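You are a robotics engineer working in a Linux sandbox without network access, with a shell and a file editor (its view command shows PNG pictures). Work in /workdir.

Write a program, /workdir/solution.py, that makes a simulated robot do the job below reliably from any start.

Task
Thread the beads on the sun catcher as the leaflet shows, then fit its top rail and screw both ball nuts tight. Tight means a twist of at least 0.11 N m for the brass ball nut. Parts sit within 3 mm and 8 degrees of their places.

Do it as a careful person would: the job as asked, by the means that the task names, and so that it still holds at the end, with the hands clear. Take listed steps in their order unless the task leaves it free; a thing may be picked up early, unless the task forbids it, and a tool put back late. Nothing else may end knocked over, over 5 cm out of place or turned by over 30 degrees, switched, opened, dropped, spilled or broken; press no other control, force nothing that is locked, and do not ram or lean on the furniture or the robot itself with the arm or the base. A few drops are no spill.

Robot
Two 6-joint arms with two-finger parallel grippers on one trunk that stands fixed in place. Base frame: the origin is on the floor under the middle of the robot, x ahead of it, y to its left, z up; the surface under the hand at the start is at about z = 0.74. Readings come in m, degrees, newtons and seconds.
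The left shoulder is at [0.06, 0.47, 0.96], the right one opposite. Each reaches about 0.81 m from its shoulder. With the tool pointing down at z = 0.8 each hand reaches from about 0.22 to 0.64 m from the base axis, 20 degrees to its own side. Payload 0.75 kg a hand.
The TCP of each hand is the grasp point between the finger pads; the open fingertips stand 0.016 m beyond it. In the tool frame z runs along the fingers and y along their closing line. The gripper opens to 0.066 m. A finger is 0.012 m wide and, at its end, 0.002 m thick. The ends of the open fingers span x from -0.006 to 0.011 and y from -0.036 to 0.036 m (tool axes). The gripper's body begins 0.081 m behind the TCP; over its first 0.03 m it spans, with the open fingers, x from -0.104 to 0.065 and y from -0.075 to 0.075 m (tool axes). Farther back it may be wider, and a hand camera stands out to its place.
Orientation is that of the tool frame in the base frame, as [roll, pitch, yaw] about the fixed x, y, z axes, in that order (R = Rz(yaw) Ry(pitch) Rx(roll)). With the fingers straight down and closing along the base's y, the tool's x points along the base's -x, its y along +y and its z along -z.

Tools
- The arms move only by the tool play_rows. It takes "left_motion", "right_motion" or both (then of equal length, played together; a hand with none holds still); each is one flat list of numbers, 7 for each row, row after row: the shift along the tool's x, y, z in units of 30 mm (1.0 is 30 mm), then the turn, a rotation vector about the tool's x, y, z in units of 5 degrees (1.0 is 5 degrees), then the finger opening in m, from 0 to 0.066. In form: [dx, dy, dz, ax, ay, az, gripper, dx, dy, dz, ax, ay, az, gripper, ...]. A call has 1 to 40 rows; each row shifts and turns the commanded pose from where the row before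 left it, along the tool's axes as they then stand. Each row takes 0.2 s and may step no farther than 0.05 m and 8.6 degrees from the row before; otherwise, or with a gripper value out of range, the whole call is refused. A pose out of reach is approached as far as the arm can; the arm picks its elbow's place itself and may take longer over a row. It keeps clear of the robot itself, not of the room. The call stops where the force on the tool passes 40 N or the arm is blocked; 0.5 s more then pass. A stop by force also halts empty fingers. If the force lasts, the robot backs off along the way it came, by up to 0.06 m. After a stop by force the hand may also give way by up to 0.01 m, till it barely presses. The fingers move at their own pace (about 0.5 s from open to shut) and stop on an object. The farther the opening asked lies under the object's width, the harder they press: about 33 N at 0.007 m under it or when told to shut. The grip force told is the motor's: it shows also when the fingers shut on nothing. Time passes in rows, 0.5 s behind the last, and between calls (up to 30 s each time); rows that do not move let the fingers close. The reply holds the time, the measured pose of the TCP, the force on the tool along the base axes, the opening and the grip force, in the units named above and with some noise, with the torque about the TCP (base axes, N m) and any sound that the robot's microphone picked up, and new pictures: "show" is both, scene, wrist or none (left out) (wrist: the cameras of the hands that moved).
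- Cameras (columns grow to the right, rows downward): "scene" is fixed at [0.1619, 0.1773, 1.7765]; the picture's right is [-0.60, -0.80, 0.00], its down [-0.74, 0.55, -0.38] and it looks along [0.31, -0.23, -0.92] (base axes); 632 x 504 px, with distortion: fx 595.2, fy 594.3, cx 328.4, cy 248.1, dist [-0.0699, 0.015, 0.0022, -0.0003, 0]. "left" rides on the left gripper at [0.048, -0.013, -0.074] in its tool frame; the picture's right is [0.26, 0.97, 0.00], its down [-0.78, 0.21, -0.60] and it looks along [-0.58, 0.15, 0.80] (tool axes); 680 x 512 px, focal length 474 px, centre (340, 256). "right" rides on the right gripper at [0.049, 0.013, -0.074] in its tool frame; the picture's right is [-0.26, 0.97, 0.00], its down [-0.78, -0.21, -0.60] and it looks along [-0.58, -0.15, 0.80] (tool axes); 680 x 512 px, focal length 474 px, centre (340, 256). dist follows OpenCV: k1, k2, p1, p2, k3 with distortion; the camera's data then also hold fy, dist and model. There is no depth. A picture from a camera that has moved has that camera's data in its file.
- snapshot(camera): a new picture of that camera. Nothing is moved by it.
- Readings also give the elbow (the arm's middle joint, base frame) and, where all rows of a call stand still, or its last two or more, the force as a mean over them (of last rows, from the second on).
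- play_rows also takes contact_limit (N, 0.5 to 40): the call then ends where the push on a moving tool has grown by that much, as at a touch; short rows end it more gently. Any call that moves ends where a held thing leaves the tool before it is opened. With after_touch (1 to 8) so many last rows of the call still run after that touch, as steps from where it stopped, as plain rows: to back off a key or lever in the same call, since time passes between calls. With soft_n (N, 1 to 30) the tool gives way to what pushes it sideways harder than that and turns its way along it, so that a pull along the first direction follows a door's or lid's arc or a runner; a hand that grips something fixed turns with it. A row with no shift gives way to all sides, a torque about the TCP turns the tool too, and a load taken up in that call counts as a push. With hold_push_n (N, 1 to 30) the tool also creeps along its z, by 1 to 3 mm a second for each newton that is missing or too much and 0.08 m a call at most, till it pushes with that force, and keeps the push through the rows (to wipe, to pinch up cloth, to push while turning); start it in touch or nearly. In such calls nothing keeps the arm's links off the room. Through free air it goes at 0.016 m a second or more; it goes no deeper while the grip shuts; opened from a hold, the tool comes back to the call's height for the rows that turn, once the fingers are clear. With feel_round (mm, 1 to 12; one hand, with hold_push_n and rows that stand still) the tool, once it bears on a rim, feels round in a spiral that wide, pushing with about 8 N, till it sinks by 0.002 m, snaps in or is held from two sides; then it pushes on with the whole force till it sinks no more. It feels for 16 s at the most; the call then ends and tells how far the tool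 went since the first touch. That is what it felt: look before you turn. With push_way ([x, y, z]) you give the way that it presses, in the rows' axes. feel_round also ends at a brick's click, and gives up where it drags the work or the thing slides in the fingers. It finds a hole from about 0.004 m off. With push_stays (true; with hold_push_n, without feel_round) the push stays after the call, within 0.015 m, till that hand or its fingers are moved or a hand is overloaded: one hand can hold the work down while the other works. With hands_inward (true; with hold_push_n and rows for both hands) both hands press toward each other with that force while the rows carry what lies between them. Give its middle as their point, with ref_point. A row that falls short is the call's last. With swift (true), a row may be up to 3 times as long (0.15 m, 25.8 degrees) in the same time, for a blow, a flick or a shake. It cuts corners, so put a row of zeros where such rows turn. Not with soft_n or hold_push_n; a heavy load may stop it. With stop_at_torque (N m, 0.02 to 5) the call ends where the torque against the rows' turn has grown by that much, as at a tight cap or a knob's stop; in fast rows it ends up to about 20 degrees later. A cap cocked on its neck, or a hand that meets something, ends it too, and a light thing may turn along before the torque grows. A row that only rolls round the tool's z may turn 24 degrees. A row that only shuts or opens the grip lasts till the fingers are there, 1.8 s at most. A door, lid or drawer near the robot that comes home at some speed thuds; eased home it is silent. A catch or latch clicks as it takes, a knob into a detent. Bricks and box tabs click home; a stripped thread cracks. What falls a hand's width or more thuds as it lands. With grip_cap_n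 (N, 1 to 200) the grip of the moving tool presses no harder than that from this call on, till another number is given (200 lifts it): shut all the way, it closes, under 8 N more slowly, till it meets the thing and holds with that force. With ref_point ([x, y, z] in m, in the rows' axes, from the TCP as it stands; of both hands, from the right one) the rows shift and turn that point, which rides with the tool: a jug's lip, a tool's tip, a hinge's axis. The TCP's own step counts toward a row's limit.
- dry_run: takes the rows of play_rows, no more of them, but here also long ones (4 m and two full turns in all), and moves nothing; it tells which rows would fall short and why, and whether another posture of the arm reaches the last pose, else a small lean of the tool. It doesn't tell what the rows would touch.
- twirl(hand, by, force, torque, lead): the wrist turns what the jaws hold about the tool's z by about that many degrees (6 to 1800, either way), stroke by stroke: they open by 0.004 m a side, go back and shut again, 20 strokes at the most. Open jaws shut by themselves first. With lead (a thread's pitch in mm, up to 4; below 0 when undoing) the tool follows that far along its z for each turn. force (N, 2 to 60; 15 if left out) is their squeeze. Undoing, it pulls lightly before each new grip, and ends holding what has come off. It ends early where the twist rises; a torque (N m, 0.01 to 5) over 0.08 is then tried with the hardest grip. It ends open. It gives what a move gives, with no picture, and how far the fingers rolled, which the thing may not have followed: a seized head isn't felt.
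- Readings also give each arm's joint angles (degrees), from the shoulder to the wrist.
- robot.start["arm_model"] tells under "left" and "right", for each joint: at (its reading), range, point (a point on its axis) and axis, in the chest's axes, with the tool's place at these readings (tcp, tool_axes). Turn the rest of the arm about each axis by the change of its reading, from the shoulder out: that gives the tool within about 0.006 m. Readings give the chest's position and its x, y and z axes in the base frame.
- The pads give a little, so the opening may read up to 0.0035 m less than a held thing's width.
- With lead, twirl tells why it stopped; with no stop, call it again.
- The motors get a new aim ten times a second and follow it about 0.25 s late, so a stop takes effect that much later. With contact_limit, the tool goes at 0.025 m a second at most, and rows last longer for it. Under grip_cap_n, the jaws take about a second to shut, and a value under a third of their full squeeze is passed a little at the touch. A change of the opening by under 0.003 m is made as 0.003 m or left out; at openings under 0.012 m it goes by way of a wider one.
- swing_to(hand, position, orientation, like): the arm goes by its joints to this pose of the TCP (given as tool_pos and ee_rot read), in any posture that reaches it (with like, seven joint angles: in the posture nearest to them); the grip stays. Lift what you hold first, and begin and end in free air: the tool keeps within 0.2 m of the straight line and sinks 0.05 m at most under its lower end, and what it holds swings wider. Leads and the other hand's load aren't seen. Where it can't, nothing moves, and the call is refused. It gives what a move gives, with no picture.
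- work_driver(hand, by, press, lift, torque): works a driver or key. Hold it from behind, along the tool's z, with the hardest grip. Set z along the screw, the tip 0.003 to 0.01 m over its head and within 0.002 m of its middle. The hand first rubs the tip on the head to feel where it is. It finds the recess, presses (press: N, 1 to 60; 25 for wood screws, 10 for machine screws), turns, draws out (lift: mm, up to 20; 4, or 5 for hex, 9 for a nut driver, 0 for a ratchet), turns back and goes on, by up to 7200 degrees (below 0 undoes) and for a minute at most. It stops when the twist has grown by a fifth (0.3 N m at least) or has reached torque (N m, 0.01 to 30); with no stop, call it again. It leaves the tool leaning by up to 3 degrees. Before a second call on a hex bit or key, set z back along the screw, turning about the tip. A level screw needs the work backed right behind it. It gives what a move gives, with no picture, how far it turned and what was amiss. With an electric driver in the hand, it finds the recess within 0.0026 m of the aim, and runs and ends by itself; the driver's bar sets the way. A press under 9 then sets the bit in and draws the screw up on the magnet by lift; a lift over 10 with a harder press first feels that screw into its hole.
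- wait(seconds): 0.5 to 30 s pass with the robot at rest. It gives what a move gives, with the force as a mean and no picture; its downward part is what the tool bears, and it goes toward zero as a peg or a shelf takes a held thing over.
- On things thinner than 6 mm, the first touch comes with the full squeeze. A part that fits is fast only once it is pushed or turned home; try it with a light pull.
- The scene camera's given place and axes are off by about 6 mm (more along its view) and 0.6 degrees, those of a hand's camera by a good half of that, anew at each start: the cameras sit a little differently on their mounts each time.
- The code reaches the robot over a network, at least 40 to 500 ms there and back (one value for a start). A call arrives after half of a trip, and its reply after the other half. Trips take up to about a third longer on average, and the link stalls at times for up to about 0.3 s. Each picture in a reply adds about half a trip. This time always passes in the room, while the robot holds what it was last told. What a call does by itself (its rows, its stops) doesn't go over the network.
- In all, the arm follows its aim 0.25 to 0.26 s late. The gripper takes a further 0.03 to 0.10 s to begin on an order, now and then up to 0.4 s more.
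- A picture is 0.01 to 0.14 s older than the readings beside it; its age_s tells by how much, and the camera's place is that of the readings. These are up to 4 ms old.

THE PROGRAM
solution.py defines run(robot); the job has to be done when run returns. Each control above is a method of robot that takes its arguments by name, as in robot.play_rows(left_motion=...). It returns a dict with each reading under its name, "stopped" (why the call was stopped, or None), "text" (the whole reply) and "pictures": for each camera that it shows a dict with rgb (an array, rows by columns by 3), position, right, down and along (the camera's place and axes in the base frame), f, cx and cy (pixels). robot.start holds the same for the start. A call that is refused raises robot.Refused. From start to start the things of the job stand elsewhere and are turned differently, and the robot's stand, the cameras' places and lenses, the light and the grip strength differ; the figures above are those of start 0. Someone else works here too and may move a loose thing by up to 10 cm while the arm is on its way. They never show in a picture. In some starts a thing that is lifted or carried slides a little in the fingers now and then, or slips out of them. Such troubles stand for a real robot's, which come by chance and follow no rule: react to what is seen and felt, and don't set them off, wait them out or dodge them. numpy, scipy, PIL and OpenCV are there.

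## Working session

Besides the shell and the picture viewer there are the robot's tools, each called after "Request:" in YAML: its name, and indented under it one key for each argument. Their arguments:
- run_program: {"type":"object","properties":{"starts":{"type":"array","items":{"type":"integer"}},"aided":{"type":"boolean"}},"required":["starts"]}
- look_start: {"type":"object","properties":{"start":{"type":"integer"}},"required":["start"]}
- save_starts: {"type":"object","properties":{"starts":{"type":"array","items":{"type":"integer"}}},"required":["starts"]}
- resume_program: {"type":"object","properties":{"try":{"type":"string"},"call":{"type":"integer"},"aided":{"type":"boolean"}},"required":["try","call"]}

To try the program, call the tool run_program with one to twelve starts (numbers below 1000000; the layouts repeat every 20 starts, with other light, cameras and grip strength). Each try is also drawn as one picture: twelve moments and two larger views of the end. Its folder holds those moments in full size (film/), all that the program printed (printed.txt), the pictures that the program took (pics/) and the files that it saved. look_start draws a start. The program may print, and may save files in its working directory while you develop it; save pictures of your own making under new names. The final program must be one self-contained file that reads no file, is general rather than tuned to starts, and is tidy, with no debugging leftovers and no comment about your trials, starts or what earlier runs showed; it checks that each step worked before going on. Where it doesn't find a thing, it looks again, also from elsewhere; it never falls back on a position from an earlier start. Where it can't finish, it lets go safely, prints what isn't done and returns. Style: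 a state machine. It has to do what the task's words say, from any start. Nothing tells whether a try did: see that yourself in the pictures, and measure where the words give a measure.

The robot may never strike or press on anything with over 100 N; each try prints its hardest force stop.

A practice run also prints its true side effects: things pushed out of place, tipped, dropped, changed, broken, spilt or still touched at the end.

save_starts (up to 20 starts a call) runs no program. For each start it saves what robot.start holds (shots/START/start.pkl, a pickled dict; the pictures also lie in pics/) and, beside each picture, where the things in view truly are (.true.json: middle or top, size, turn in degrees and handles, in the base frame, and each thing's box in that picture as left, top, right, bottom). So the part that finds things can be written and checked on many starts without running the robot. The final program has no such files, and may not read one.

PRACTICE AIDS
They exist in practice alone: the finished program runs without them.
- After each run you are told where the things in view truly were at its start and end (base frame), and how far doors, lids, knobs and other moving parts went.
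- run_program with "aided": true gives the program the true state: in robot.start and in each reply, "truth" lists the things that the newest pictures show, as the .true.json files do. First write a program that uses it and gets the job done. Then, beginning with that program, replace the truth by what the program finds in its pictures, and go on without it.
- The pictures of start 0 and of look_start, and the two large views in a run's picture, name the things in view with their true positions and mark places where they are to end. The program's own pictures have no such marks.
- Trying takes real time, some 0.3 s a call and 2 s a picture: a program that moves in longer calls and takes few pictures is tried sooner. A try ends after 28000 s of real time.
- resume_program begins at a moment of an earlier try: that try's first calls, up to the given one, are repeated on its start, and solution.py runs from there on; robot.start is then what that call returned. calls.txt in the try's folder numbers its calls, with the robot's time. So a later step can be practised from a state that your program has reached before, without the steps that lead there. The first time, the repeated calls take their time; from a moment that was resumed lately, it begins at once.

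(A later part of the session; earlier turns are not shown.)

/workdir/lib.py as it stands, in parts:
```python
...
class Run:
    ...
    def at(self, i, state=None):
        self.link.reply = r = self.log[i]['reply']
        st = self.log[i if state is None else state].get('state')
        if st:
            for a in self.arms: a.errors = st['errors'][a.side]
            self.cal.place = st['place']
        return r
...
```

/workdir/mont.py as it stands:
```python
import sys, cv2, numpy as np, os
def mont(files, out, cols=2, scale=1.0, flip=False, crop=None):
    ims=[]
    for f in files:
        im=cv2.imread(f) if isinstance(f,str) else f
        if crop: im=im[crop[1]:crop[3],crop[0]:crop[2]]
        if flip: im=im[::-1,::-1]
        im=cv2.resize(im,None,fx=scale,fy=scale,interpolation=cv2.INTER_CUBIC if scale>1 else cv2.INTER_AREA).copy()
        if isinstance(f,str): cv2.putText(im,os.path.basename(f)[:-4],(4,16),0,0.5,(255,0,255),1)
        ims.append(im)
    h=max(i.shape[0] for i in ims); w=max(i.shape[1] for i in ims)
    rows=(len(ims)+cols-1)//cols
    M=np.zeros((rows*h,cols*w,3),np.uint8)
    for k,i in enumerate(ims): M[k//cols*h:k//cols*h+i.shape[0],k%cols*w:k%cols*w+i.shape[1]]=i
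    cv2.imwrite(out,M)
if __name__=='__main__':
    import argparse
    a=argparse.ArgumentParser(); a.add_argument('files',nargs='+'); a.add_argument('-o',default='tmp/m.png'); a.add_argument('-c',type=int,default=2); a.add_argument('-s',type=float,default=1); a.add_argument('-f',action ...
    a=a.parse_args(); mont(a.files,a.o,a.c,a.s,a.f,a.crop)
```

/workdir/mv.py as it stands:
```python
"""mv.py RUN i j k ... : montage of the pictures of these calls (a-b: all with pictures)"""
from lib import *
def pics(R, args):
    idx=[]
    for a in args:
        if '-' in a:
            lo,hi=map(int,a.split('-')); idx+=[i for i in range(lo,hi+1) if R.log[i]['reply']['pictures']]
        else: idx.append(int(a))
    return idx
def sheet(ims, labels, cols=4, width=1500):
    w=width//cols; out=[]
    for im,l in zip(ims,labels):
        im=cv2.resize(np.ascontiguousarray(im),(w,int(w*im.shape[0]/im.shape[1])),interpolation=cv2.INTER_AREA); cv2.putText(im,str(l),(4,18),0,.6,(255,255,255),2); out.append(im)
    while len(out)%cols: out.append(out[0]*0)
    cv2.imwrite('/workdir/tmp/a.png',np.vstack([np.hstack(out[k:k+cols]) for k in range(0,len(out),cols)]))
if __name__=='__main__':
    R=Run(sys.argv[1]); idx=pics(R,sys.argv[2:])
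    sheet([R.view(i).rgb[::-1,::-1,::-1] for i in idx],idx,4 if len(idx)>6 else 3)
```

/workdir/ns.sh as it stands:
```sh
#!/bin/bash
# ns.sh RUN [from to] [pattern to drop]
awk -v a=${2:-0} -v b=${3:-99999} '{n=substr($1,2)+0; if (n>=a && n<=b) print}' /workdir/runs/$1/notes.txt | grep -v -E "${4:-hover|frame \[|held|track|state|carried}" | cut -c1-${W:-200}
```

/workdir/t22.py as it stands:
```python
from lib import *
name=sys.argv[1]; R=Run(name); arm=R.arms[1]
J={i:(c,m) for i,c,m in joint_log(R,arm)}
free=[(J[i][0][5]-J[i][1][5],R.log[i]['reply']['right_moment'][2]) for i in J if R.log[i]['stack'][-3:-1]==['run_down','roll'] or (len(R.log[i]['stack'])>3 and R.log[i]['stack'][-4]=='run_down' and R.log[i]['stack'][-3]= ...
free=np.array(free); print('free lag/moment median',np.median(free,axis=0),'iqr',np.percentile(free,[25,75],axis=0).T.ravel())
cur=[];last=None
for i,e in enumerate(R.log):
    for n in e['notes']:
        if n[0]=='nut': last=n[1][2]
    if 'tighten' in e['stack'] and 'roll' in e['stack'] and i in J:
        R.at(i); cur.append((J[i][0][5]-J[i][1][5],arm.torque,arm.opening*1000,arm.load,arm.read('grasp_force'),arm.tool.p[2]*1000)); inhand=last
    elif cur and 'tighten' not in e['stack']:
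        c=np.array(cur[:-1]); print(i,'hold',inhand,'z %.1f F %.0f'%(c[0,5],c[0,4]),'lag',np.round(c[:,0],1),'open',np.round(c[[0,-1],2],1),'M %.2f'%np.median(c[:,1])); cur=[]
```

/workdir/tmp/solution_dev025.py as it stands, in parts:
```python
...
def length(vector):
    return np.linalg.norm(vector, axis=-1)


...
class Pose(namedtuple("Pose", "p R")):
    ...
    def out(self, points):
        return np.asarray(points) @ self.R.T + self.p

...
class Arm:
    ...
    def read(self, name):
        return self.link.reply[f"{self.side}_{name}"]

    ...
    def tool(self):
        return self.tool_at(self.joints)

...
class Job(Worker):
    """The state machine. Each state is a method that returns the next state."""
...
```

```bash
cd /workdir && cat > t25.py <<'E'
from lib import *
name=sys.argv[1]; R=Run(name); arm=R.arms[1]
a,b=int(sys.argv[2]),int(sys.argv[3])
last=None
for i,e in enumerate(R.log):
    if not a<=i<=b: continue
    t=e['reply'].get('truth')
    st=[s for s in e['stack'] if s in('run_down','tighten','wind_back','reach_nut','start_nut','recover','check')]
    if st and st[0] in ('run_down','tighten') and st[0]!=last: print(i,'   --',st[0])
    last=st and st[0]
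    if t and st and st[0]=='wind_back' and 'set_grip' in e['stack']:
        f=[x for x in t if 'frame' in x['name']]; n=[x for x in t if 'nut' in x['name'] and x['centre'][2]>0.8]
        print(i,[(x['centre'][:2],x['yaw']) for x in f],[(x['centre'],x['yaw'],x['tilt']) for x in n])
E
python t25.py 025_start1 740 1450; python t22.py 025_start1 | head -30
```

```text
768 [([0.38, -0.051], 142.0)] []
771    -- run_down
776 [([0.38, -0.051], 142.0)] []
782    -- run_down
787 [([0.379, -0.051], 143.0)] []
790    -- run_down
795 [([0.379, -0.051], 143.0)] []
798    -- run_down
803 [([0.379, -0.051], 143.0)] []
806    -- run_down
811 [([0.378, -0.052], 143.0)] []
820    -- run_down
825 [([0.378, -0.051], 143.0)] []
828    -- run_down
833 [([0.377, -0.052], 143.0)] []
839    -- run_down
844 [([0.377, -0.053], 144.0)] []
853    -- run_down
855 [([0.377, -0.053], 143.0)] []
861    -- tighten
872 [([0.376, -0.053], 144.0)] []
879    -- run_down
881 [([0.375, -0.053], 144.0)] []
905    -- tighten
916 [([0.375, -0.054], 144.0)] []
926    -- run_down
928 [([0.374, -0.054], 144.0)] []
940    -- tighten
951 [([0.374, -0.054], 144.0)] []
958    -- run_down
960 [([0.374, -0.054], 144.0)] []
969    -- tighten
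980 [([0.374, -0.054], 144.0)] []
986    -- tighten
997 [([0.373, -0.056], 145.0)] []
1021    -- tighten
1032 [([0.372, -0.057], 145.0)] []
1050    -- tighten
1061 [([0.372, -0.057], 146.0)] []
1067    -- tighten
1109 [([0.371, -0.057], 145.0)] []
1112    -- run_down
1114 [([0.371, -0.058], 145.0)] []
1120    -- tighten
1131 [([0.37, -0.059], 146.0)] []
1141    -- run_down
1143 [([0.37, -0.059], 146.0)] []
1158    -- tighten
1169 [([0.369, -0.06], 147.0)] []
1179    -- run_down
1181 [([0.369, -0.061], 147.0)] []
1190    -- tighten
1201 [([0.369, -0.061], 147.0)] []
1208    -- run_down
1210 [([0.369, -0.061], 147.0)] []
1216    -- tighten
1227 [([0.368, -0.061], 147.0)] []
1230    -- tighten
1241 [([0.368, -0.061], 147.0)] []
1248    -- run_down
1250 [([0.368, -0.061], 147.0)] []
1262    -- tighten
1273 [([0.367, -0.062], 147.0)] []
1282    -- tighten
1293 [([0.366, -0.062], 147.0)] []
1300    -- run_down
1302 [([0.366, -0.062], 148.0)] []
1317    -- tighten
1328 [([0.365, -0.064], 148.0)] []
1338    -- run_down
1340 [([0.365, -0.064], 148.0)] []
1358    -- tighten
1369 [([0.364, -0.065], 148.0)] []
1381    -- tighten
1392 [([0.363, -0.065], 149.0)] []
1404    -- tighten
1415 [([0.362, -0.067], 149.0)] []
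1422    -- run_down
1424 [([0.362, -0.067], 149.0)] []
1430    -- tighten
free lag/moment median [0.27 0.05] iqr [ 0.    1.11 -0.1   0.06]
872 hold [ 1.5  -1.13  5.64] z 893.0 F 23 lag [1.8 1.2 1.7 1.3 1.3 1.4 1.5 1.1 1.4] open [16.8 15.7] M 0.08
916 hold [3.32 0.65 4.52] z 892.0 F 23 lag [1.1 0.9 1.2 1.2 1.1 1.  0.8 1.2 0.8] open [16.8 15.7] M 0.09
951 hold [ 2.09 -0.69  5.55] z 892.9 F 23 lag [1.3 1.2 1.3 1.3 0.9 1.1 1.2 1.3 1.3] open [16.8 15.9] M 0.08
980 hold [2.78 0.53 4.91] z 892.2 F 23 lag [1.4 1.4 1.5 1.4 1.5 1.2 1.6 1.3 1.5] open [16.8 15.7] M 0.10
997 hold [ 3.04 -0.18  5.18] z 892.5 F 23 lag [1.6 1.3 1.6 1.2 1.6 1.4 1.2 1.4 1.8] open [16.8 15.9] M 0.10
1032 hold [ 2.85 -0.94  4.42] z 892.3 F 23 lag [1.2 1.6 1.5 1.2 1.4 1.6 1.2 1.5 1.6] open [16.8 15.9] M 0.11
1061 hold [2.66 0.03 5.87] z 893.4 F 23 lag [1.8 1.4 1.6 1.5 1.8 1.3 1.7 1.6 1.4] open [16.8 16.2] M 0.11
1078 hold [1.44 1.29 4.83] z 892.1 F 23 lag [1.3 1.6 1.2 1.5 1.  1.1 1.4 1.3 1.4] open [16.8 15.9] M 0.10
1131 hold [ 2.45 -1.48  4.37] z 891.9 F 23 lag [1.5 1.4 1.5 1.3 1.2 1.3 1.1 1.3 1.8] open [16.8 15.7] M 0.07
1169 hold [ 2.81 -0.14  3.96] z 891.5 F 23 lag [1.3 1.7 1.3 1.4 1.2 1.2 1.2 1.4 1.5] open [16.8 15.7] M 0.08
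1201 hold [1.69 0.45 4.23] z 891.7 F 23 lag [1.1 0.7 1.  0.6 0.7 0.8 1.  0.9 1.2] open [16.8 15.7] M 0.09
1227 hold [ 2.55 -0.57  4.64] z 892.3 F 24 lag [1.1 1.5 1.1 1.5 1.2 1.2 1.5 1.4 1.3] open [16.8 15.7] M 0.10
1241 hold [ 1.99 -0.18  4.71] z 892.0 F 22 lag [1.4 1.  1.3 1.4 1.1 1.3 1.2 1.2 1.5] open [16.8 15.9] M 0.08
1273 hold [2.23 0.8  5.69] z 893.1 F 23 lag [1.1 0.9 1.  1.1 1.2 0.8 1.1 0.8 1.3] open [16.8 15.9] M 0.11
1293 hold [2.19 0.58 4.77] z 892.1 F 23 lag [1.4 0.9 1.  0.8 0.9 1.2 0.5 1.1 0.7] open [16.8 15.9] M 0.08
1328 hold [3.02 0.35 5.47] z 893.0 F 21 lag [1.3 1.6 1.3 1.6 1.4 1.3 1.7 1.1 1.3] open [16.8 16.2] M 0.08
1369 hold [2.77 1.03 5.49] z 893.0 F 23 lag [1.3 1.2 0.9 0.9 0.8 0.7 0.7 0.9 1. ] open [16.8 15.9] M 0.10
1392 hold [3.59 0.22 5.88] z 893.6 F 23 lag [0.8 1.5 1.4 0.9 1.4 1.  1.4 1.  1.3] open [16.8 16.2] M 0.11
1415 hold [2.89 0.6  4.34] z 891.9 F 23 lag [1.3 0.8 1.4 1.1 1.  1.1 1.2 1.1 1.3] open [16.8 15.9] M 0.08
1441 hold [1.73 0.11 4.16] z 891.6 F 23 lag [1.4 1.1 1.4 1.  1.3 1.3 1.1 1.1 1.4] open [16.8 15.9] M 0.09
1499 hold [2.94 0.31 5.45] z 893.1 F 22 lag [1.2 1.6 1.6 1.2 1.5 1.3 1.2 1.1 1.6] open [16.8 16.2] M 0.10
1516 hold [ 2.67 -0.53  4.86] z 892.4 F 23 lag [1.4 1.3 0.9 1.1 0.9 1.2 1.2 1.1 1. ] open [16.8 15.7] M 0.10
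1530 hold [ 2.75 -0.03  5.08] z 893.1 F 23 lag [1.3 1.4 1.3 1.3 0.9 1.2 1.5 1.2 1.4] open [16.8 15.7] M 0.10
1550 hold [1.83 0.61 5.3 ] z 892.7 F 23 lag [1.2 1.4 1.  1.2 0.7 0.9 1.1 1.1 1.1] open [16.8 15.7] M 0.08
1576 hold [ 2.49 -0.3   5.86] z 893.0 F 23 lag [1.5 1.1 1.5 0.8 1.  1.5 1.4 1.  1.5] open [16.8 15.9] M 0.10
1590 hold [2.05 0.66 4.98] z 892.3 F 23 lag [1.4 1.3 1.1 1.3 0.9 1.  1.2 1.2 1.4] open [16.8 15.7] M 0.10
1616 hold [ 3.95 -0.54  5.18] z 892.8 F 23 lag [1.5 1.3 1.  1.5 0.9 1.3 1.7 1.3 1.2] open [16.8 15.9] M 0.11
1636 hold [2.93 0.28 5.53] z 893.3 F 23 lag [1.3 1.3 1.3 1.4 1.6 1.2 1.4 1.5 1.3] open [16.8 16.2] M 0.11
1656 hold [1.79 0.98 5.88] z 893.0 F 23 lag [1.4 1.5 1.4 1.4 1.7 1.1 1.5 1.4 1.3] open [16.8 15.9] M 0.09Exception ignored on flushing sys.stdout:
BrokenPipeError: [Errno 32] Broken pipe
```

```bash
cd /workdir && cat src/b_shapes.py; grep -n "HOLD" src/*.py | head -20; cat > t26.py <<'E'
from lib import *
name=sys.argv[1]; R=Run(name); arm=R.arms[1]
cur=[]
for i,e in enumerate(R.log):
    if 'tighten' in e['stack'] and 'Job' not in e['stack']:
        R.at(i); cur.append((arm.rolled,arm.torque,arm.opening*1000))
    elif cur:
        c=np.array(cur); print(i,'open',np.round(c[:,2],1),'M',np.round(c[:,1],2)); cur=[]
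E
python t26.py 025_start1 | awk 'NR%6==1' ; python t26.py 025_start3;  python t26.py 025_start4; python t26.py 025_start6; python t26.py 025_start7
```

```text
# ------------------------------------------------------------------ shapes

# A convex piece of a thing. tone: the mix of R, G, B that is higher on it than around it.
# hides: it covers other outlines. trust: its outline counts only above this z.
# sight: it shows only while the z of the direction to the eye is between these.
# mark: it lies on another piece, which doesn't hide it.
Solid = namedtuple("Solid", "points tone hides trust sight mark", defaults=(True, -1.0, (-2, 2), False))

TONES = {"brass": (0.3, 0.7, -1.25), "walnut": (0.45, -1.1, 0.0), "dark": (-0.4, -0.4, -0.2),
         "light": (0.3, 0.7, -0.2),
         "blue": (-1.0, 0.0, 1.0), "green": (-1.0, 1.2, -0.2), "purple": (0.2, -1.2, 1.0),
         "red": (1.0, -1.15, 0.0), "orange": (1.0, -0.6, -0.6), "yellow": (0.5, 0.5, -1.2)}


def lathe(profile, x=0.0, count=32):
    """Points of a body turned about z from (radius, z) pairs in mm."""
    a = np.arange(count) * 2 * np.pi / count
    return np.vstack([np.c_[x + r * np.cos(a), r * np.sin(a), np.full(count, z)] for r, z in profile]) * MM


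def slab(size, middle_z, rounding):
    """Points of a box with rounded edges, from measures in mm."""
    a, e = np.meshgrid(*[np.linspace(0, np.pi / 2, 4)] * 2)
    corner = np.c_[(np.cos(e) * np.cos(a)).ravel(), (np.cos(e) * np.sin(a)).ravel(), np.sin(e).ravel()]
    corner = corner * rounding + np.array(size) / 2 - rounding
    signs = [(x, y, z) for x in (1, -1) for y in (1, -1) for z in (1, -1)]
    return (np.vstack([corner * s for s in signs]) + [0, 0, middle_z]) * MM


# The frame, in mm from the middle of its underside; x runs along its row of rods.
BASE = (220, 70, 22)
RODS, ROD_TOP = (-40, 0, 40), 132.2
POSTS, SHOULDER, STUD_TOP = (-88, 88), 124.7, 143.3


def stud_shape(x, foot, tone):
    return Solid(lathe([(2.8, foot), (2.8, STUD_TOP - 1.45), (1.73, STUD_TOP)], x), TONES[tone])


FRAME = ([Solid(slab(BASE, 11, 3.6), TONES["walnut"], False, 8 * MM)]
         + [Solid(lathe([(1.74, 22), (1.74, ROD_TOP - 2.2), (1.06, ROD_TOP)], x, 16), TONES["brass"]) for x in RODS]
         + [Solid(lathe([(5.16, 22), (5.16, SHOULDER)], x), TONES["brass"]) for x in POSTS]
         + [stud_shape(x, SHOULDER, "brass") for x in POSTS])


def finger_shape(opening, back=-14.0):
    """Both fingers in the tool's axes, from their tips to z = back (mm)."""
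    tip = np.array([[x, y, 15.8] for x in (-1.34, 8.65) for y in (-0.06, 1.52)])
    root = np.array([[x, y, -14.0] for x in (-11.0, 14.2) for y in (2.4, 15.9)])
    root = tip + (root - tip) * (15.8 - back) / 29.8
    points = np.vstack([tip, root]) * MM + [0, opening / 2, 0]
    return [Solid(points * [1, side, 1], TONES["dark"], True, -8 * MM) for side in (1, -1)]


def hole_marks(radius, z, tone, x=0.0):
    """A hole's mouth, facing up if z is positive. It is dark, but seen straight down its wall may mirror the floor."""
    tone, dark = np.array(tone), np.array(TONES["dark"])
    looks = [(0.7 * dark - 0.5 * tone, (0.25, 0.94), radius), (-tone if tone.any() else dark, (0.94, 2), radius + 0.12)]
    return [Solid(lathe([(r, z)], x, 24), tuple(look), False, sight=sorted(np.sign(z) * np.array(sight)), mark=True)
            for look, sight, r in looks]


def bead_shape(colour, profile):
    """A bead about its middle, from the profile of its upper half. A bicone's grazed faces only mirror the floor."""
    tone, halves = TONES[colour], [lathe([(r, side * z) for r, z in profile], count=48) for side in (1, -1)]
    body = [Solid(np.vstack(halves), tone)]
    if profile is BICONE:
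        body = [Solid(points, tone, False, sight=sight)
                for points, sight in zip([body[0].points * [0.96, 0.96, 1], *halves], ((-0.5, 0.5), (0.5, 2), (-2, -0.5)))]
    return body + hole_marks(2.56, 9.1, tone) + hole_marks(2.56, -9.1, tone)


def arc(radius, height, low, high, middle=0.0):
    """A profile along an ellipse about z = middle."""
    angles = np.linspace(np.arcsin((low - middle) / height), np.arcsin((high - middle) / height), 12)
    return [(radius * np.cos(a), middle + height * np.sin(a)) for a in angles]


# The loose parts about their middles. Beads and nuts have z along their holes, the rail has x along its length.
BALL = arc(10.6, 11.3, 0, 9.9)
BICONE = [(11.38, -0.8), (11.38, 0.8), (5.1, 9.9)]
BARREL = [(9.17 - 1.83 * (z / 9.9) ** 2, z) for z in np.linspace(0, 9.9, 6)]
RAIL = (204, 22, 10)
SHAPES = {"blue": bead_shape("blue", BALL), "yellow": bead_shape("yellow", BALL),
          "orange": bead_shape("orange", arc(12.67, 11.04, 0, 9.9)), "red": bead_shape("red", BARREL),
          "green": bead_shape("green", BICONE), "purple": bead_shape("purple", BICONE),
          "nut": [Solid(lathe(arc(9.1, 9.11, -2, 12.6, 3.5), count=48), TONES["brass"]),
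                  Solid(lathe([(7.6, -12.65), (8.2, -12.05), (8.2, 0)], count=48), TONES["brass"]),
                  *hole_marks(3.14, -12.15, TONES["brass"])],
          "rail": [Solid(slab(RAIL, 0, 1.5), TONES["walnut"], True, -3 * MM)]
          + [mark for x in POSTS + RODS for mark in hole_marks(3.47 if x in POSTS else 2.76, 5, (0, 0, 0), x)]}

# The leaflet's stages. Each step puts a part's middle at x and z of the frame, in mm.
# A nut is first started on its stud; "twist" then runs it down and tightens it.
Step = namedtuple("Step", "kind x z")
BEAD, NUT = 19.8, 25.3
RAIL_TOP = SHOULDER + RAIL[2]
STAGES = ([[Step(colour, x, BASE[2] + BEAD * (layer + 0.5)) for x, colour in zip(RODS, colours)]
           for layer, colours in enumerate(PATTERN)]
          + [[Step("rail", 0, RAIL_TOP - RAIL[2] / 2)],
             [Step("nut", x, STUD_TOP - 3 + NUT / 2) for x in POSTS],
             [Step("twist", x, RAIL_TOP + NUT / 2) for x in POSTS]])
src/g_plans.py:7:NUT_HOLD = np.array([0.6, 0, 8.5]) * MM  # A nut is held close to the tool's axis.
src/g_plans.py:8:COLLAR_HOLD = np.array([2.8, 0, 5.0]) * MM  # With the fingertips on its collar, a nut takes most twist.
src/g_plans.py:10:ROD_HOLD = ROD_TOP - 12  # The height at which the frame is carried by its middle rod, in mm.
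src/g_plans.py:139:        hold, top = NUT_HOLD, self.room.frame.out([x * MM, 0, (STUD_TOP + NUT / 2) * MM])
src/g_plans.py:249:        point, balls = start.p + UP * ROD_HOLD * MM, self.room.balls(rods=(RODS[0], RODS[2]))
src/h_worker.py:79:        self.travel(arm.behind(grip.at(sighting.point(0, ROD_HOLD))), grip=grip.opening, rest=2, show="wrist")
src/h_worker.py:82:        arm.go(grip.at(sighting.point(0, ROD_HOLD + 40)), rest=0)
src/h_worker.py:84:            arm.hover(grip.at(sighting.point(0, ROD_HOLD + 20)).p, 1.0 * MM)
src/h_worker.py:87:            if length((arm.tool.out(grip.hold) - sighting.point(0, ROD_HOLD))[:2]) < 1.5 * MM:
src/h_worker.py:89:        arm.sink(grip.at(sighting.point(0, ROD_HOLD)).p[2])
src/h_worker.py:91:        note("rod at", taken.into(sighting.point(0, ROD_HOLD)) / MM)  # DEV
src/i_job.py:218:        grip = Grip(arm.bearing(self.nut_pose.p) + STROKE - 100, 0, CLEAR, NUT_HOLD)
src/i_job.py:237:        if length((arm.tool.out(NUT_HOLD) - self.nut_pose.p)[:2]) > 7 * MM:
src/i_job.py:240:        hold, leeway = (COLLAR_HOLD, (1.3, 1.5, 0.8)) if self.seated else (NUT_HOLD, (1.5, 2.0, 2.0))
872 open [16.8 16.8 16.8 16.8 16.5 16.5 16.2 16.2 15.9 15.7 15.7] M [-0.07  0.15  0.08  0.08  0.09  0.09  0.07  0.06  0.02  0.15 -0.02]
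1061 open [16.8 16.8 16.8 16.8 16.8 16.5 16.5 16.5 16.2 16.2 16.2] M [-0.04  0.13  0.13  0.11  0.11  0.11  0.05  0.07  0.06  0.01 -0.04]
1241 open [16.8 16.8 16.8 16.8 16.5 16.5 16.2 16.2 15.9 15.9 15.9] M [0.01 0.06 0.07 0.08 0.09 0.08 0.02 0.06 0.12 0.13 0.  ]
1415 open [16.8 16.8 16.8 16.8 16.8 16.5 16.5 16.2 16.2 15.9 15.9] M [-0.02  0.14  0.11  0.14  0.07  0.08  0.05  0.07  0.01  0.08  0.04]
1576 open [16.8 16.8 16.8 16.8 16.5 16.5 16.5 16.2 16.2 15.9 15.9] M [-0.05  0.17  0.11  0.1   0.09  0.1   0.11  0.09  0.08  0.14 -0.05]
1708 open [16.8 16.8 16.8 16.8 16.8 16.5 16.5 16.2 16.2 15.9 15.9] M [-0.07  0.14  0.13  0.12  0.08  0.12  0.08  0.11  0.06  0.12 -0.16]
1862 open [16.8 16.8 16.8 16.8 16.5 16.5 16.5 16.2 16.2 15.9 15.9] M [-0.08  0.13  0.14  0.13  0.14  0.09  0.1   0.07  0.05  0.03 -0.1 ]
1973 open [16.8 16.8 16.8 16.8 16.8 16.8 16.5 16.5 16.2 16.2 16.2] M [ 0.02  0.17  0.16  0.13  0.13  0.16  0.05  0.06  0.05  0.02 -0.14]
2075 open [16.5 16.8 16.8 16.8 16.8 16.8 16.5 16.5 16.2 16.2 16.2] M [ 0.05  0.19  0.19  0.15  0.16  0.13  0.08  0.1   0.03  0.05 -0.09]
2223 open [16.5 16.5 16.8 16.8 16.8 16.8 16.5 16.5 16.2 16.2 16.2] M [ 0.02  0.15  0.17  0.12  0.13  0.1   0.07  0.03  0.05  0.09 -0.2 ]
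2325 open [16.5 16.5 16.5 16.8 16.8 16.8 16.5 16.5 16.5 16.2 16.2] M [-0.06  0.2   0.19  0.17  0.17  0.13  0.12  0.11  0.09  0.05 -0.14]
2424 open [16.5 16.5 16.5 16.8 16.8 16.8 16.5 16.5 16.5 16.2 16.2] M [-0.06  0.19  0.19  0.17  0.13  0.15  0.11  0.07  0.07  0.03 -0.18]
2553 open [16.2 16.5 16.5 16.5 16.8 16.8 16.8 16.5 16.5 16.5 16.5] M [ 0.08  0.22  0.19  0.17  0.17  0.14  0.13  0.09  0.1   0.11 -0.11]
2640 open [16.2 16.2 16.5 16.5 16.5 16.8 16.8 16.8 16.5 16.5 16.5] M [ 0.05  0.19  0.23  0.18  0.15  0.16  0.1  -0.04  0.11  0.09 -0.05]
2819 open [15.7 15.7 15.7 15.7 15.7 15.7 15.7 15.7 15.7 45.8 45.8] M [ 0.03  0.2   0.16  0.17  0.2   0.2   0.27  0.24  0.01  0.   -0.02]
767 open [16.3 16.3 16.3 16.3 16.3 16.5 16.5 46.5 46.5] M [-0.03  0.13  0.16  0.22  0.23  0.23 -0.1  -0.03  0.04]
866 open [16.3 16.3 16.3 16.3 16.3 16.3 16.3 16.3 46.4 46.4] M [-0.05  0.09  0.15  0.21  0.17  0.23  0.29 -0.07 -0.02  0.03]
898 open [16.3 16.3 16.3 16.3 16.3 16.3 16.3 16.3 16.  16.  16. ] M [-0.07  0.09  0.14  0.1   0.12  0.14  0.09  0.09  0.07  0.02 -0.1 ]
918 open [16.3 16.3 16.3 16.3 16.3 16.3 16.3 16.3 16.3 16.  16. ] M [-0.05  0.18  0.22  0.15  0.14  0.16  0.11  0.14  0.08  0.06 -0.02]
932 open [16.3 16.3 16.3 16.3 16.3 16.7 16.3 16.3 16.3 16.3 16.3] M [-0.06  0.19  0.22  0.19  0.22  0.16  0.15  0.13  0.1   0.07 -0.2 ]
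952 open [16.3 16.3 16.3 16.3 16.3 16.3 16.7 16.3 16.3 16.3 16.3] M [-0.01  0.23  0.2   0.18  0.23  0.16  0.2   0.15  0.15  0.09 -0.01]
963 open [16.  16.  16.3 16.3 16.3 16.3 46.4 46.4] M [ 0.06  0.29  0.22  0.24  0.23  0.   -0.04 -0.03]
1124 open [16.  16.  16.  16.  16.3 16.3 46.4 46.4] M [ 0.01  0.22  0.29  0.21  0.28 -0.04 -0.04  0.01]
992 open [16.1 16.1 15.8 15.8 15.8 15.8 15.8 45.9 45.9] M [-0.02  0.18  0.18  0.23  0.22  0.21  0.04 -0.04 -0.04]
1255 open [15.5 15.5 15.5 15.5 15.5 15.5 15.5 45.6 45.6] M [-0.03  0.14  0.12  0.22  0.25  0.22 -0.05 -0.07  0.  ]
841 open [15.7 15.7 15.7 15.7 15.7 15.7 15.7 45.8 45.8] M [ 0.1   0.22  0.16  0.19  0.22  0.27 -0.09  0.02  0.01]
952 open [16.4 16.4 16.4 16.4 16.4 16.4 16.4 16.4 16.8 16.8 16.8] M [-0.03  0.14  0.15  0.22  0.19  0.17  0.15  0.15  0.18  0.13 -0.11]
975 open [15.7 15.7 15.7 15.7 15.7 15.7 45.8 45.8] M [ 0.    0.26  0.29  0.37  0.34  0.08 -0.04 -0.04]
```

```bash
cd /workdir && for r in 2 3 4 6 7; do echo == $r; grep -E "TROUBLE|stopped (out|the|held)|out of reach|left the tool|frame plan|frame now|calibrated" runs/025_start$r/notes.txt | cut -c1-220; done; cat > t27.py <<'E'
from lib import *
for name in sys.argv[1:]:
    R=Run(name); out=[]; last=None
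    for i,e in enumerate(R.log):
        t=e['reply'].get('truth') or []
        f=[x for x in t if 'frame' in x['name']]
        if f:
            p=np.array(f[0]['centre'][:2]+[f[0]['yaw']*0.002])
            if last is None or length(p-last)>0.006:
                out.append(f"{i}:{[s for s in e['stack'] if hasattr(Job,s) and s in Job.__dict__][1:2]}{f[0]['centre'][:2]}{f[0]['yaw']:.0f}"); last=p
    print(name,' '.join(out))
E
python t27.py 025_start3 025_start4 025_start6 025_start7 025_start2
```

```text
== 2
[25 58s] calibrated 16 [ 442.6  -149.25   58.6 ] [-0.18  0.12 -0.62  0.03 -1.61  3.03  1.8  -1.16 -2.97 -0.3  -0.03  0.69  2.15 -1.08 -2.61] [ 0.64  0.15 -0.34 -1.95 -3.48 -0.83 -1.81  1.16 -1.85 -0.4   0.42 -0.08  2.25 
[38 86s] frame plan inf 83.339 ('right', (29.942, 20, 0.022), array([ 0.33, -0.13,  0.74]), 88.604, 0.016)
[69 147s] frame now [ 322.28 -123.4    91.47]
[73 161s] frame now [ 322.31 -123.42   91.41]
[158 323s] TROUBLE the left arm stopped: out of reach
[313 634s] stopped stopped in row 7 (left hand): the held thing left the tool; the commanded pose is now the measured one
[313 634s] TROUBLE the left arm stopped: stopped in row 7 (left hand): the held thing left the tool; the commanded pose is now the measured one
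[346 716s] TROUBLE the green bead isn't to be seen in the fingers
[581 1197s] TROUBLE the left arm stopped: out of reach
[774 1588s] TROUBLE the right arm stopped: out of reach
[844 1738s] TROUBLE the right arm stopped: out of reach
[1354 2701s] TROUBLE the nut doesn't get tight
[1694 3255s] TROUBLE the nut doesn't get tight
[1961 3701s] TROUBLE the nut isn't to be seen on its stud
[2304 4260s] TROUBLE the nut doesn't get tight
[2681 4841s] TROUBLE the nut doesn't get tight
[3031 5454s] TROUBLE the nut doesn't get tight
== 3
[25 59s] calibrated 16 [408.34 -84.6   38.23] [-0.52 -0.02 -0.69  2.5   1.74 -2.19  1.76  1.36 -1.26  0.4  -0.13  0.18 -0.19  1.3   4.52] [ 0.45 -0.13  0.25 -1.33 -0.03 -4.41 -1.76 -1.36 -1.23  0.02 -0.46 -0.02  1.85 -0.
[38 88s] frame plan inf 24.578 ('right', (27.891, 20, 0.022), array([ 0.27, -0.09,  0.74]), 93.233, 0.016)
[69 150s] frame now [267.84 -84.86  93.84]
[73 164s] frame now [268.32 -84.55  93.84]
== 4
[25 53s] calibrated 16 [441.75  11.16 -31.05] [ 0.19  0.36 -0.82 -0.33 -0.19 -0.81 -1.76 -0.09 -2.23  0.06 -0.07 -0.28 -1.58 -0.05  1.64] [-0.7   0.04  0.15  1.33  0.41  0.63  1.76  0.09 -0.13 -0.22  0.28  0.54 -3.99  4.
[38 80s] frame plan inf 94.338 ('left', (-30.239, 25, 0.022), array([ 0.3 , -0.1 ,  0.74]), -91.045, 0.042)
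[76 142s] frame now [ 294.8  -104.89  -90.19]
[80 156s] frame now [ 293.83 -104.61  -90.17]
[325 606s] TROUBLE the yellow bead isn't to be seen in the fingers
[363 690s] TROUBLE the yellow bead has turned in the fingers
[1064 1989s] TROUBLE the nut isn't to be seen on its stud
== 6
[25 54s] calibrated 16 [464.31 -11.36  15.68] [-0.8   0.15 -0.52  2.67 -2.05  2.12 -1.13  1.03 -1.22  0.14 -0.18  0.4   3.88  2.04 -2.56] [-1.22  0.07 -0.1   2.69 -1.08 -6.83  1.13 -1.03 -0.39  0.35 -0.16 -0.01  1.1   0.
[38 82s] frame plan inf 164.422 ('right', (78.602, 25, 0.022), array([ 0.42, -0.05,  0.74]), -39.318, 0.016)
[70 142s] frame now [424.15 -54.42 -36.61]
[74 157s] frame now [424.21 -54.06 -36.5 ]
[592 1170s] stopped stopped in row 6 (right hand): the held thing left the tool; the commanded pose is now the measured one
[592 1170s] TROUBLE the right arm stopped: stopped in row 6 (right hand): the held thing left the tool; the commanded pose is now the measured one
[616 1229s] frame plan inf inf None
[629 1262s] stopped stopped in row 4 (right hand): the held thing left the tool; the commanded pose is now the measured one
[629 1262s] TROUBLE the nut didn't come up
[650 1314s] frame plan inf inf None
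[800 1615s] TROUBLE the frame isn't where it was
[1102 2216s] TROUBLE the nut isn't to be seen on its stud
[1158 2331s] TROUBLE the nut isn't to be seen on its stud
[1198 2418s] TROUBLE the nut isn't to be seen on its stud
== 7
[25 60s] calibrated 16 [398.18 -75.2  -24.87] [ 0.09 -0.13 -0.04 -0.05  1.77 -0.79 -0.27  2.25 -1.45 -0.01 -0.01  0.21 -1.05 -0.21 -4.28] [ 0.   -0.13 -0.09  1.57  1.07  1.59  0.27 -2.25 -0.98 -0.16 -0.6   0.02  3.09 -0.
[38 90s] frame plan 80.904 11.525 ('right', (59.440, 20, 0.022), array([ 0.34, -0.07,  0.74]), -29.873, 0.016)
[67 153s] frame now [347.1  -62.23 -26.97]
[71 166s] frame now [347.52 -61.89 -26.96]
[599 1266s] TROUBLE the nut has turned in the fingers
025_start3 0:[][0.411, -0.082]-142 50:['place_frame'][0.406, -0.09]-142 53:['place_frame'][0.396, -0.082]-141 54:['place_frame'][0.372, -0.084]-139 55:['place_frame'][0.351, -0.086]-129 56:['place_frame'][0.333, -0.084]-118 57:['place_frame'][0.312, -0.086]-108 58:['place_frame'][0.292, -0.086]-97 59:['place_frame'][0.272, -0.086]-87 695:['run_down'][0.268, -0.083]-85
025_start4 0:[][0.44, 0.012]-31 52:['place_frame'][0.436, 0.017]-30 58:['place_frame'][0.422, -0.003]-31 59:['place_frame'][0.407, -0.019]-31 60:['place_frame'][0.385, -0.028]-40 61:['place_frame'][0.364, -0.04]-50 62:['place_frame'][0.348, -0.059]-60 63:['place_frame'][0.33, -0.074]-70 64:['place_frame'][0.31, -0.085]-80 65:['place_frame'][0.292, -0.1]-90 822:['run_down'][0.288, -0.102]-92 1002:['run_down'][0.283, -0.105]-91 1064:['wind_back'][0.292, -0.105]-89 1066:['recover'][0.279, -0.105]-89
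025_start6 0:[][0.456, -0.01]16 50:['place_frame'][0.45, -0.017]17 55:['place_frame'][0.449, -0.023]14 56:['place_frame'][0.435, -0.028]4 57:['place_frame'][0.431, -0.037]-6 58:['place_frame'][0.426, -0.042]-16 59:['place_frame'][0.416, -0.048]-26 60:['place_frame'][0.412, -0.054]-36 720:['start_nut'][0.415, -0.049]-35 799:['start_nut'][0.414, -0.058]-38 947:['run_down'][0.413, -0.061]-41 1054:['run_down'][0.408, -0.064]-40 1139:['run_down'][0.405, -0.068]-38
025_start7 0:[][0.404, -0.077]155 53:['place_frame'][0.4, -0.083]157 56:['place_frame'][0.39, -0.074]158 57:['place_frame'][0.367, -0.071]155 58:['place_frame'][0.347, -0.072]153 62:['place_frame'][0.351, -0.067]153 772:['run_down'][0.353, -0.066]150 799:['run_down'][0.349, -0.068]148 901:['run_down'][0.346, -0.074]148
025_start2 0:[][0.431, -0.149]59 53:['place_frame'][0.423, -0.156]59 56:['place_frame'][0.411, -0.144]60 57:['place_frame'][0.384, -0.142]65 58:['place_frame'][0.359, -0.136]73 59:['place_frame'][0.337, -0.135]81 60:['place_frame'][0.311, -0.128]89 64:['place_frame'][0.311, -0.123]91 1142:['run_down'][0.306, -0.12]92 1907:['tighten'][0.31, -0.121]89 1961:['wind_back'][0.325, -0.121]89 1963:['recover'][0.311, -0.121]89 2243:['run_down'][0.316, -0.122]86 2618:['tighten'][0.319, -0.124]83 2903:['tighten'][0.322, -0.128]81
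```

```bash
cd /workdir && W=230 ./ns.sh 025_start4 1030 1070 "hover|frame \[|held|track|carried"; python - <<'E'
from lib import *
R=Run('025_start4')
for i in range(1052,1068):
    e=R.log[i]; t=e['reply'].get('truth') or []
    f=[x for x in t if 'frame' in x['name']]; R.at(i); a=R.arms[1]
    print(i,e['stack'][-4:],np.round(a.tool.p*1000,1),round(a.rolled),a.opening,a.read('contact_force'),f and (f[0]['centre'],f[0]['yaw'],f[0]['tilt']))
E
rm -f tmp/a.png; python mv.py 025_start4 1056-1065
```

```text
[1030 1909s] stroke None 34.699 [0.09, 0.0, 0.05] -0.8 0.016
[1031 1913s] stroke None 94.762 [-0.01, -0.09, 0.05] 0.3 0.016
[1031 1913s] state wind_back 1031
[1032 1915s] nut [-9.12  0.56  1.4 ] in tool [-0.2  -0.11  8.74] [46. 33.  0.  0.] [68 42  0  0]
[1033 1918s] nut [-9.38  0.81  1.4 ] in tool [ 0.15 -0.56  8.84] [36. 25.  0.  0.] [67 41  0  0]
[1034 1919s] state run_down 1034
[1036 1926s] stroke None -85.556 [-0.02, -0.06, 0.07] 0.3 0.016
[1037 1929s] stroke None -25.043 [0.1, 0.06, 0.03] -0.4 0.016
[1038 1932s] stroke None 34.768 [0.16, 0.1, 0.05] 0.5 0.016
[1039 1935s] stroke None 95.089 [-0.03, 0.02, 0.06] 1.0 0.016
[1039 1935s] state wind_back 1039
[1040 1937s] nut [-10.03   0.2    0.7 ] in tool [1.79 0.08 8.52] [36. 30.  0.  0.] [70 42  0  0]
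[1041 1940s] nut [-10.29   0.46   0.7 ] in tool [-0.65 -1.77  9.13] [31. 37.  0.  0.] [66 42  0  0]
[1042 1941s] state run_down 1042
[1044 1948s] stroke None -85.297 [0.07, -0.01, 0.04] 0.4 0.017
[1045 1951s] stroke None -25.163 [-0.01, 0.06, 0.06] 0.1 0.016
[1046 1954s] stroke None 34.935 [0.04, 0.13, 0.04] -1.1 0.016
[1047 1957s] stroke None 94.592 [0.1, -0.17, 0.06] -0.3 0.016
[1047 1957s] state wind_back 1047
[1048 1959s] nut [-10.79   0.01   0.  ] in tool [0.32 0.3  9.24] [48. 33.  0.  0.] [68 42  0  0]
[1049 1962s] nut [-10.87   0.12   0.  ] in tool [-0.96 -0.16  9.55] [26. 33.  0.  0.] [65 40  0  0]
[1052 1967s] nut [-11.34   0.56   0.  ] in tool [-0.31 -0.66  9.24] [29. 32.  0.  0.] [67 41  0  0]
[1053 1968s] state run_down 1053
[1055 1974s] stopped stopped in row 9 (right hand): the torque grew by the amount asked; the commanded pose is now the measured one
[1055 1974s] stroke stopped in row 9 (right hand): the torque grew by the amount -106.914 [0.16, -0.11, -0.13] 0.1 0.016
[1055 1974s] state wind_back 1055
[1056 1976s] nut [-12.82   0.26  -0.  ] in tool [-0.93 -0.4   8.25] [30. 29.  0.  0.] [68 41  0  0]
[1058 1980s] nut [-13.03   0.25   0.  ] in tool [-0.92 -0.98  8.14] [36. 31.  0.  0.] [66 42  0  0]
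[1061 1984s] nut [-13.14   0.3    0.  ] in tool [-0.53 -0.31  5.24] [27. 35.  0.  0.] [68 43  0  0]
[1064 1989s] nut [-16.61 -11.05  -0.  ] in tool [-1.81 11.55  3.14] [22.  0.  0.  0.] [70 44  0  0]
[1064 1989s] TROUBLE the nut isn't to be seen on its stud
[1064 1989s] state recover 1064
1052 ['work', 'wind_back', 'roll', 'play'] [280.6 -16.3 896.6] -144 0.046 [-0.2, -0.5, -0.6] ([0.28, -0.105, 0.812], -89.0, 0)
1053 ['work', 'wind_back', 'shift', 'play'] [280.6 -16.2 896.7] -144 0.046 [0.7, 1.2, -1.0] ([0.28, -0.105, 0.812], -89.0, 0)
1054 ['work', 'run_down', 'set_grip', 'play'] [279.3 -16.  896.3] -144 0.0167 [-0.3, -1.1, -0.5] ([0.279, -0.105, 0.812], -89.0, 0)
1055 ['work', 'run_down', 'roll', 'play'] [279.6 -16.5 895.5] -107 0.0163 [-0.4, -2.3, 0.1] ([0.279, -0.105, 0.812], -89.0, 0)
1056 ['work', 'wind_back', 'set_grip', 'play'] [279.4 -16.7 895.6] -107 0.0456 [0.3, 0.3, 0.0] ([0.279, -0.105, 0.812], -89.0, 0)
1057 ['work', 'wind_back', 'roll', 'play'] [279.2 -16.5 895.5] -46 0.0456 [1.9, 0.7, -0.1] ([0.279, -0.105, 0.812], -89.0, 0)
1058 ['work', 'wind_back', 'roll', 'play'] [279.6 -16.6 895.5] -144 0.0456 [-0.3, 1.5, -0.3] ([0.279, -0.105, 0.812], -89.0, 0)
1059 ['work', 'wind_back', 'shift', 'play'] [279.7 -15.7 894.5] -144 0.0456 [1.5, 2.8, 0.1] ([0.279, -0.105, 0.812], -89.0, 0)
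1060 ['work', 'wind_back', 'roll', 'play'] [278.3 -16.5 893.6] -45 0.0456 [-0.2, -0.1, -0.7] ([0.279, -0.105, 0.812], -89.0, 0)
1061 ['work', 'wind_back', 'roll', 'play'] [278.8 -16.2 892.6] -144 0.0456 [1.8, 3.4, 0.2] ([0.279, -0.105, 0.812], -89.0, 0)
1062 ['work', 'wind_back', 'shift', 'play'] [278.2 -17.2 890.8] -144 0.0456 [3.6, 4.4, 2.7] ([0.279, -0.105, 0.812], -89.0, 0)
1063 ['work', 'wind_back', 'roll', 'play'] [276.5 -17.8 890.5] -45 0.0456 [2.1, 2.3, -1.1] ([0.279, -0.105, 0.812], -89.0, 0)
1064 ['work', 'wind_back', 'roll', 'play'] [270.6 -16.6 890.3] -145 0.0456 [-1.5, 0.3, -0.8] ([0.292, -0.105, 0.816], -89.0, 10)
1065 ['free_hand', 'let_go', 'set_grip', 'play'] [270.6 -16.9 890.5] -145 0.0574 [-0.8, -1.3, -1.1] ([0.293, -0.105, 0.816], -89.0, 11)
1066 ['recover', 'free_hand', 'shift', 'play'] [271.2 -20.1 911.6] -145 0.0574 [0.6, -0.2, -1.9] ([0.279, -0.105, 0.812], -89.0, 0)
1067 ['travel', 'go', 'move', 'play'] [ 334.2 -412.2 1008.3] -3 0.0574 [2.5, 0.4, 0.6] ([0.279, -0.105, 0.812], -89.0, 0)
```

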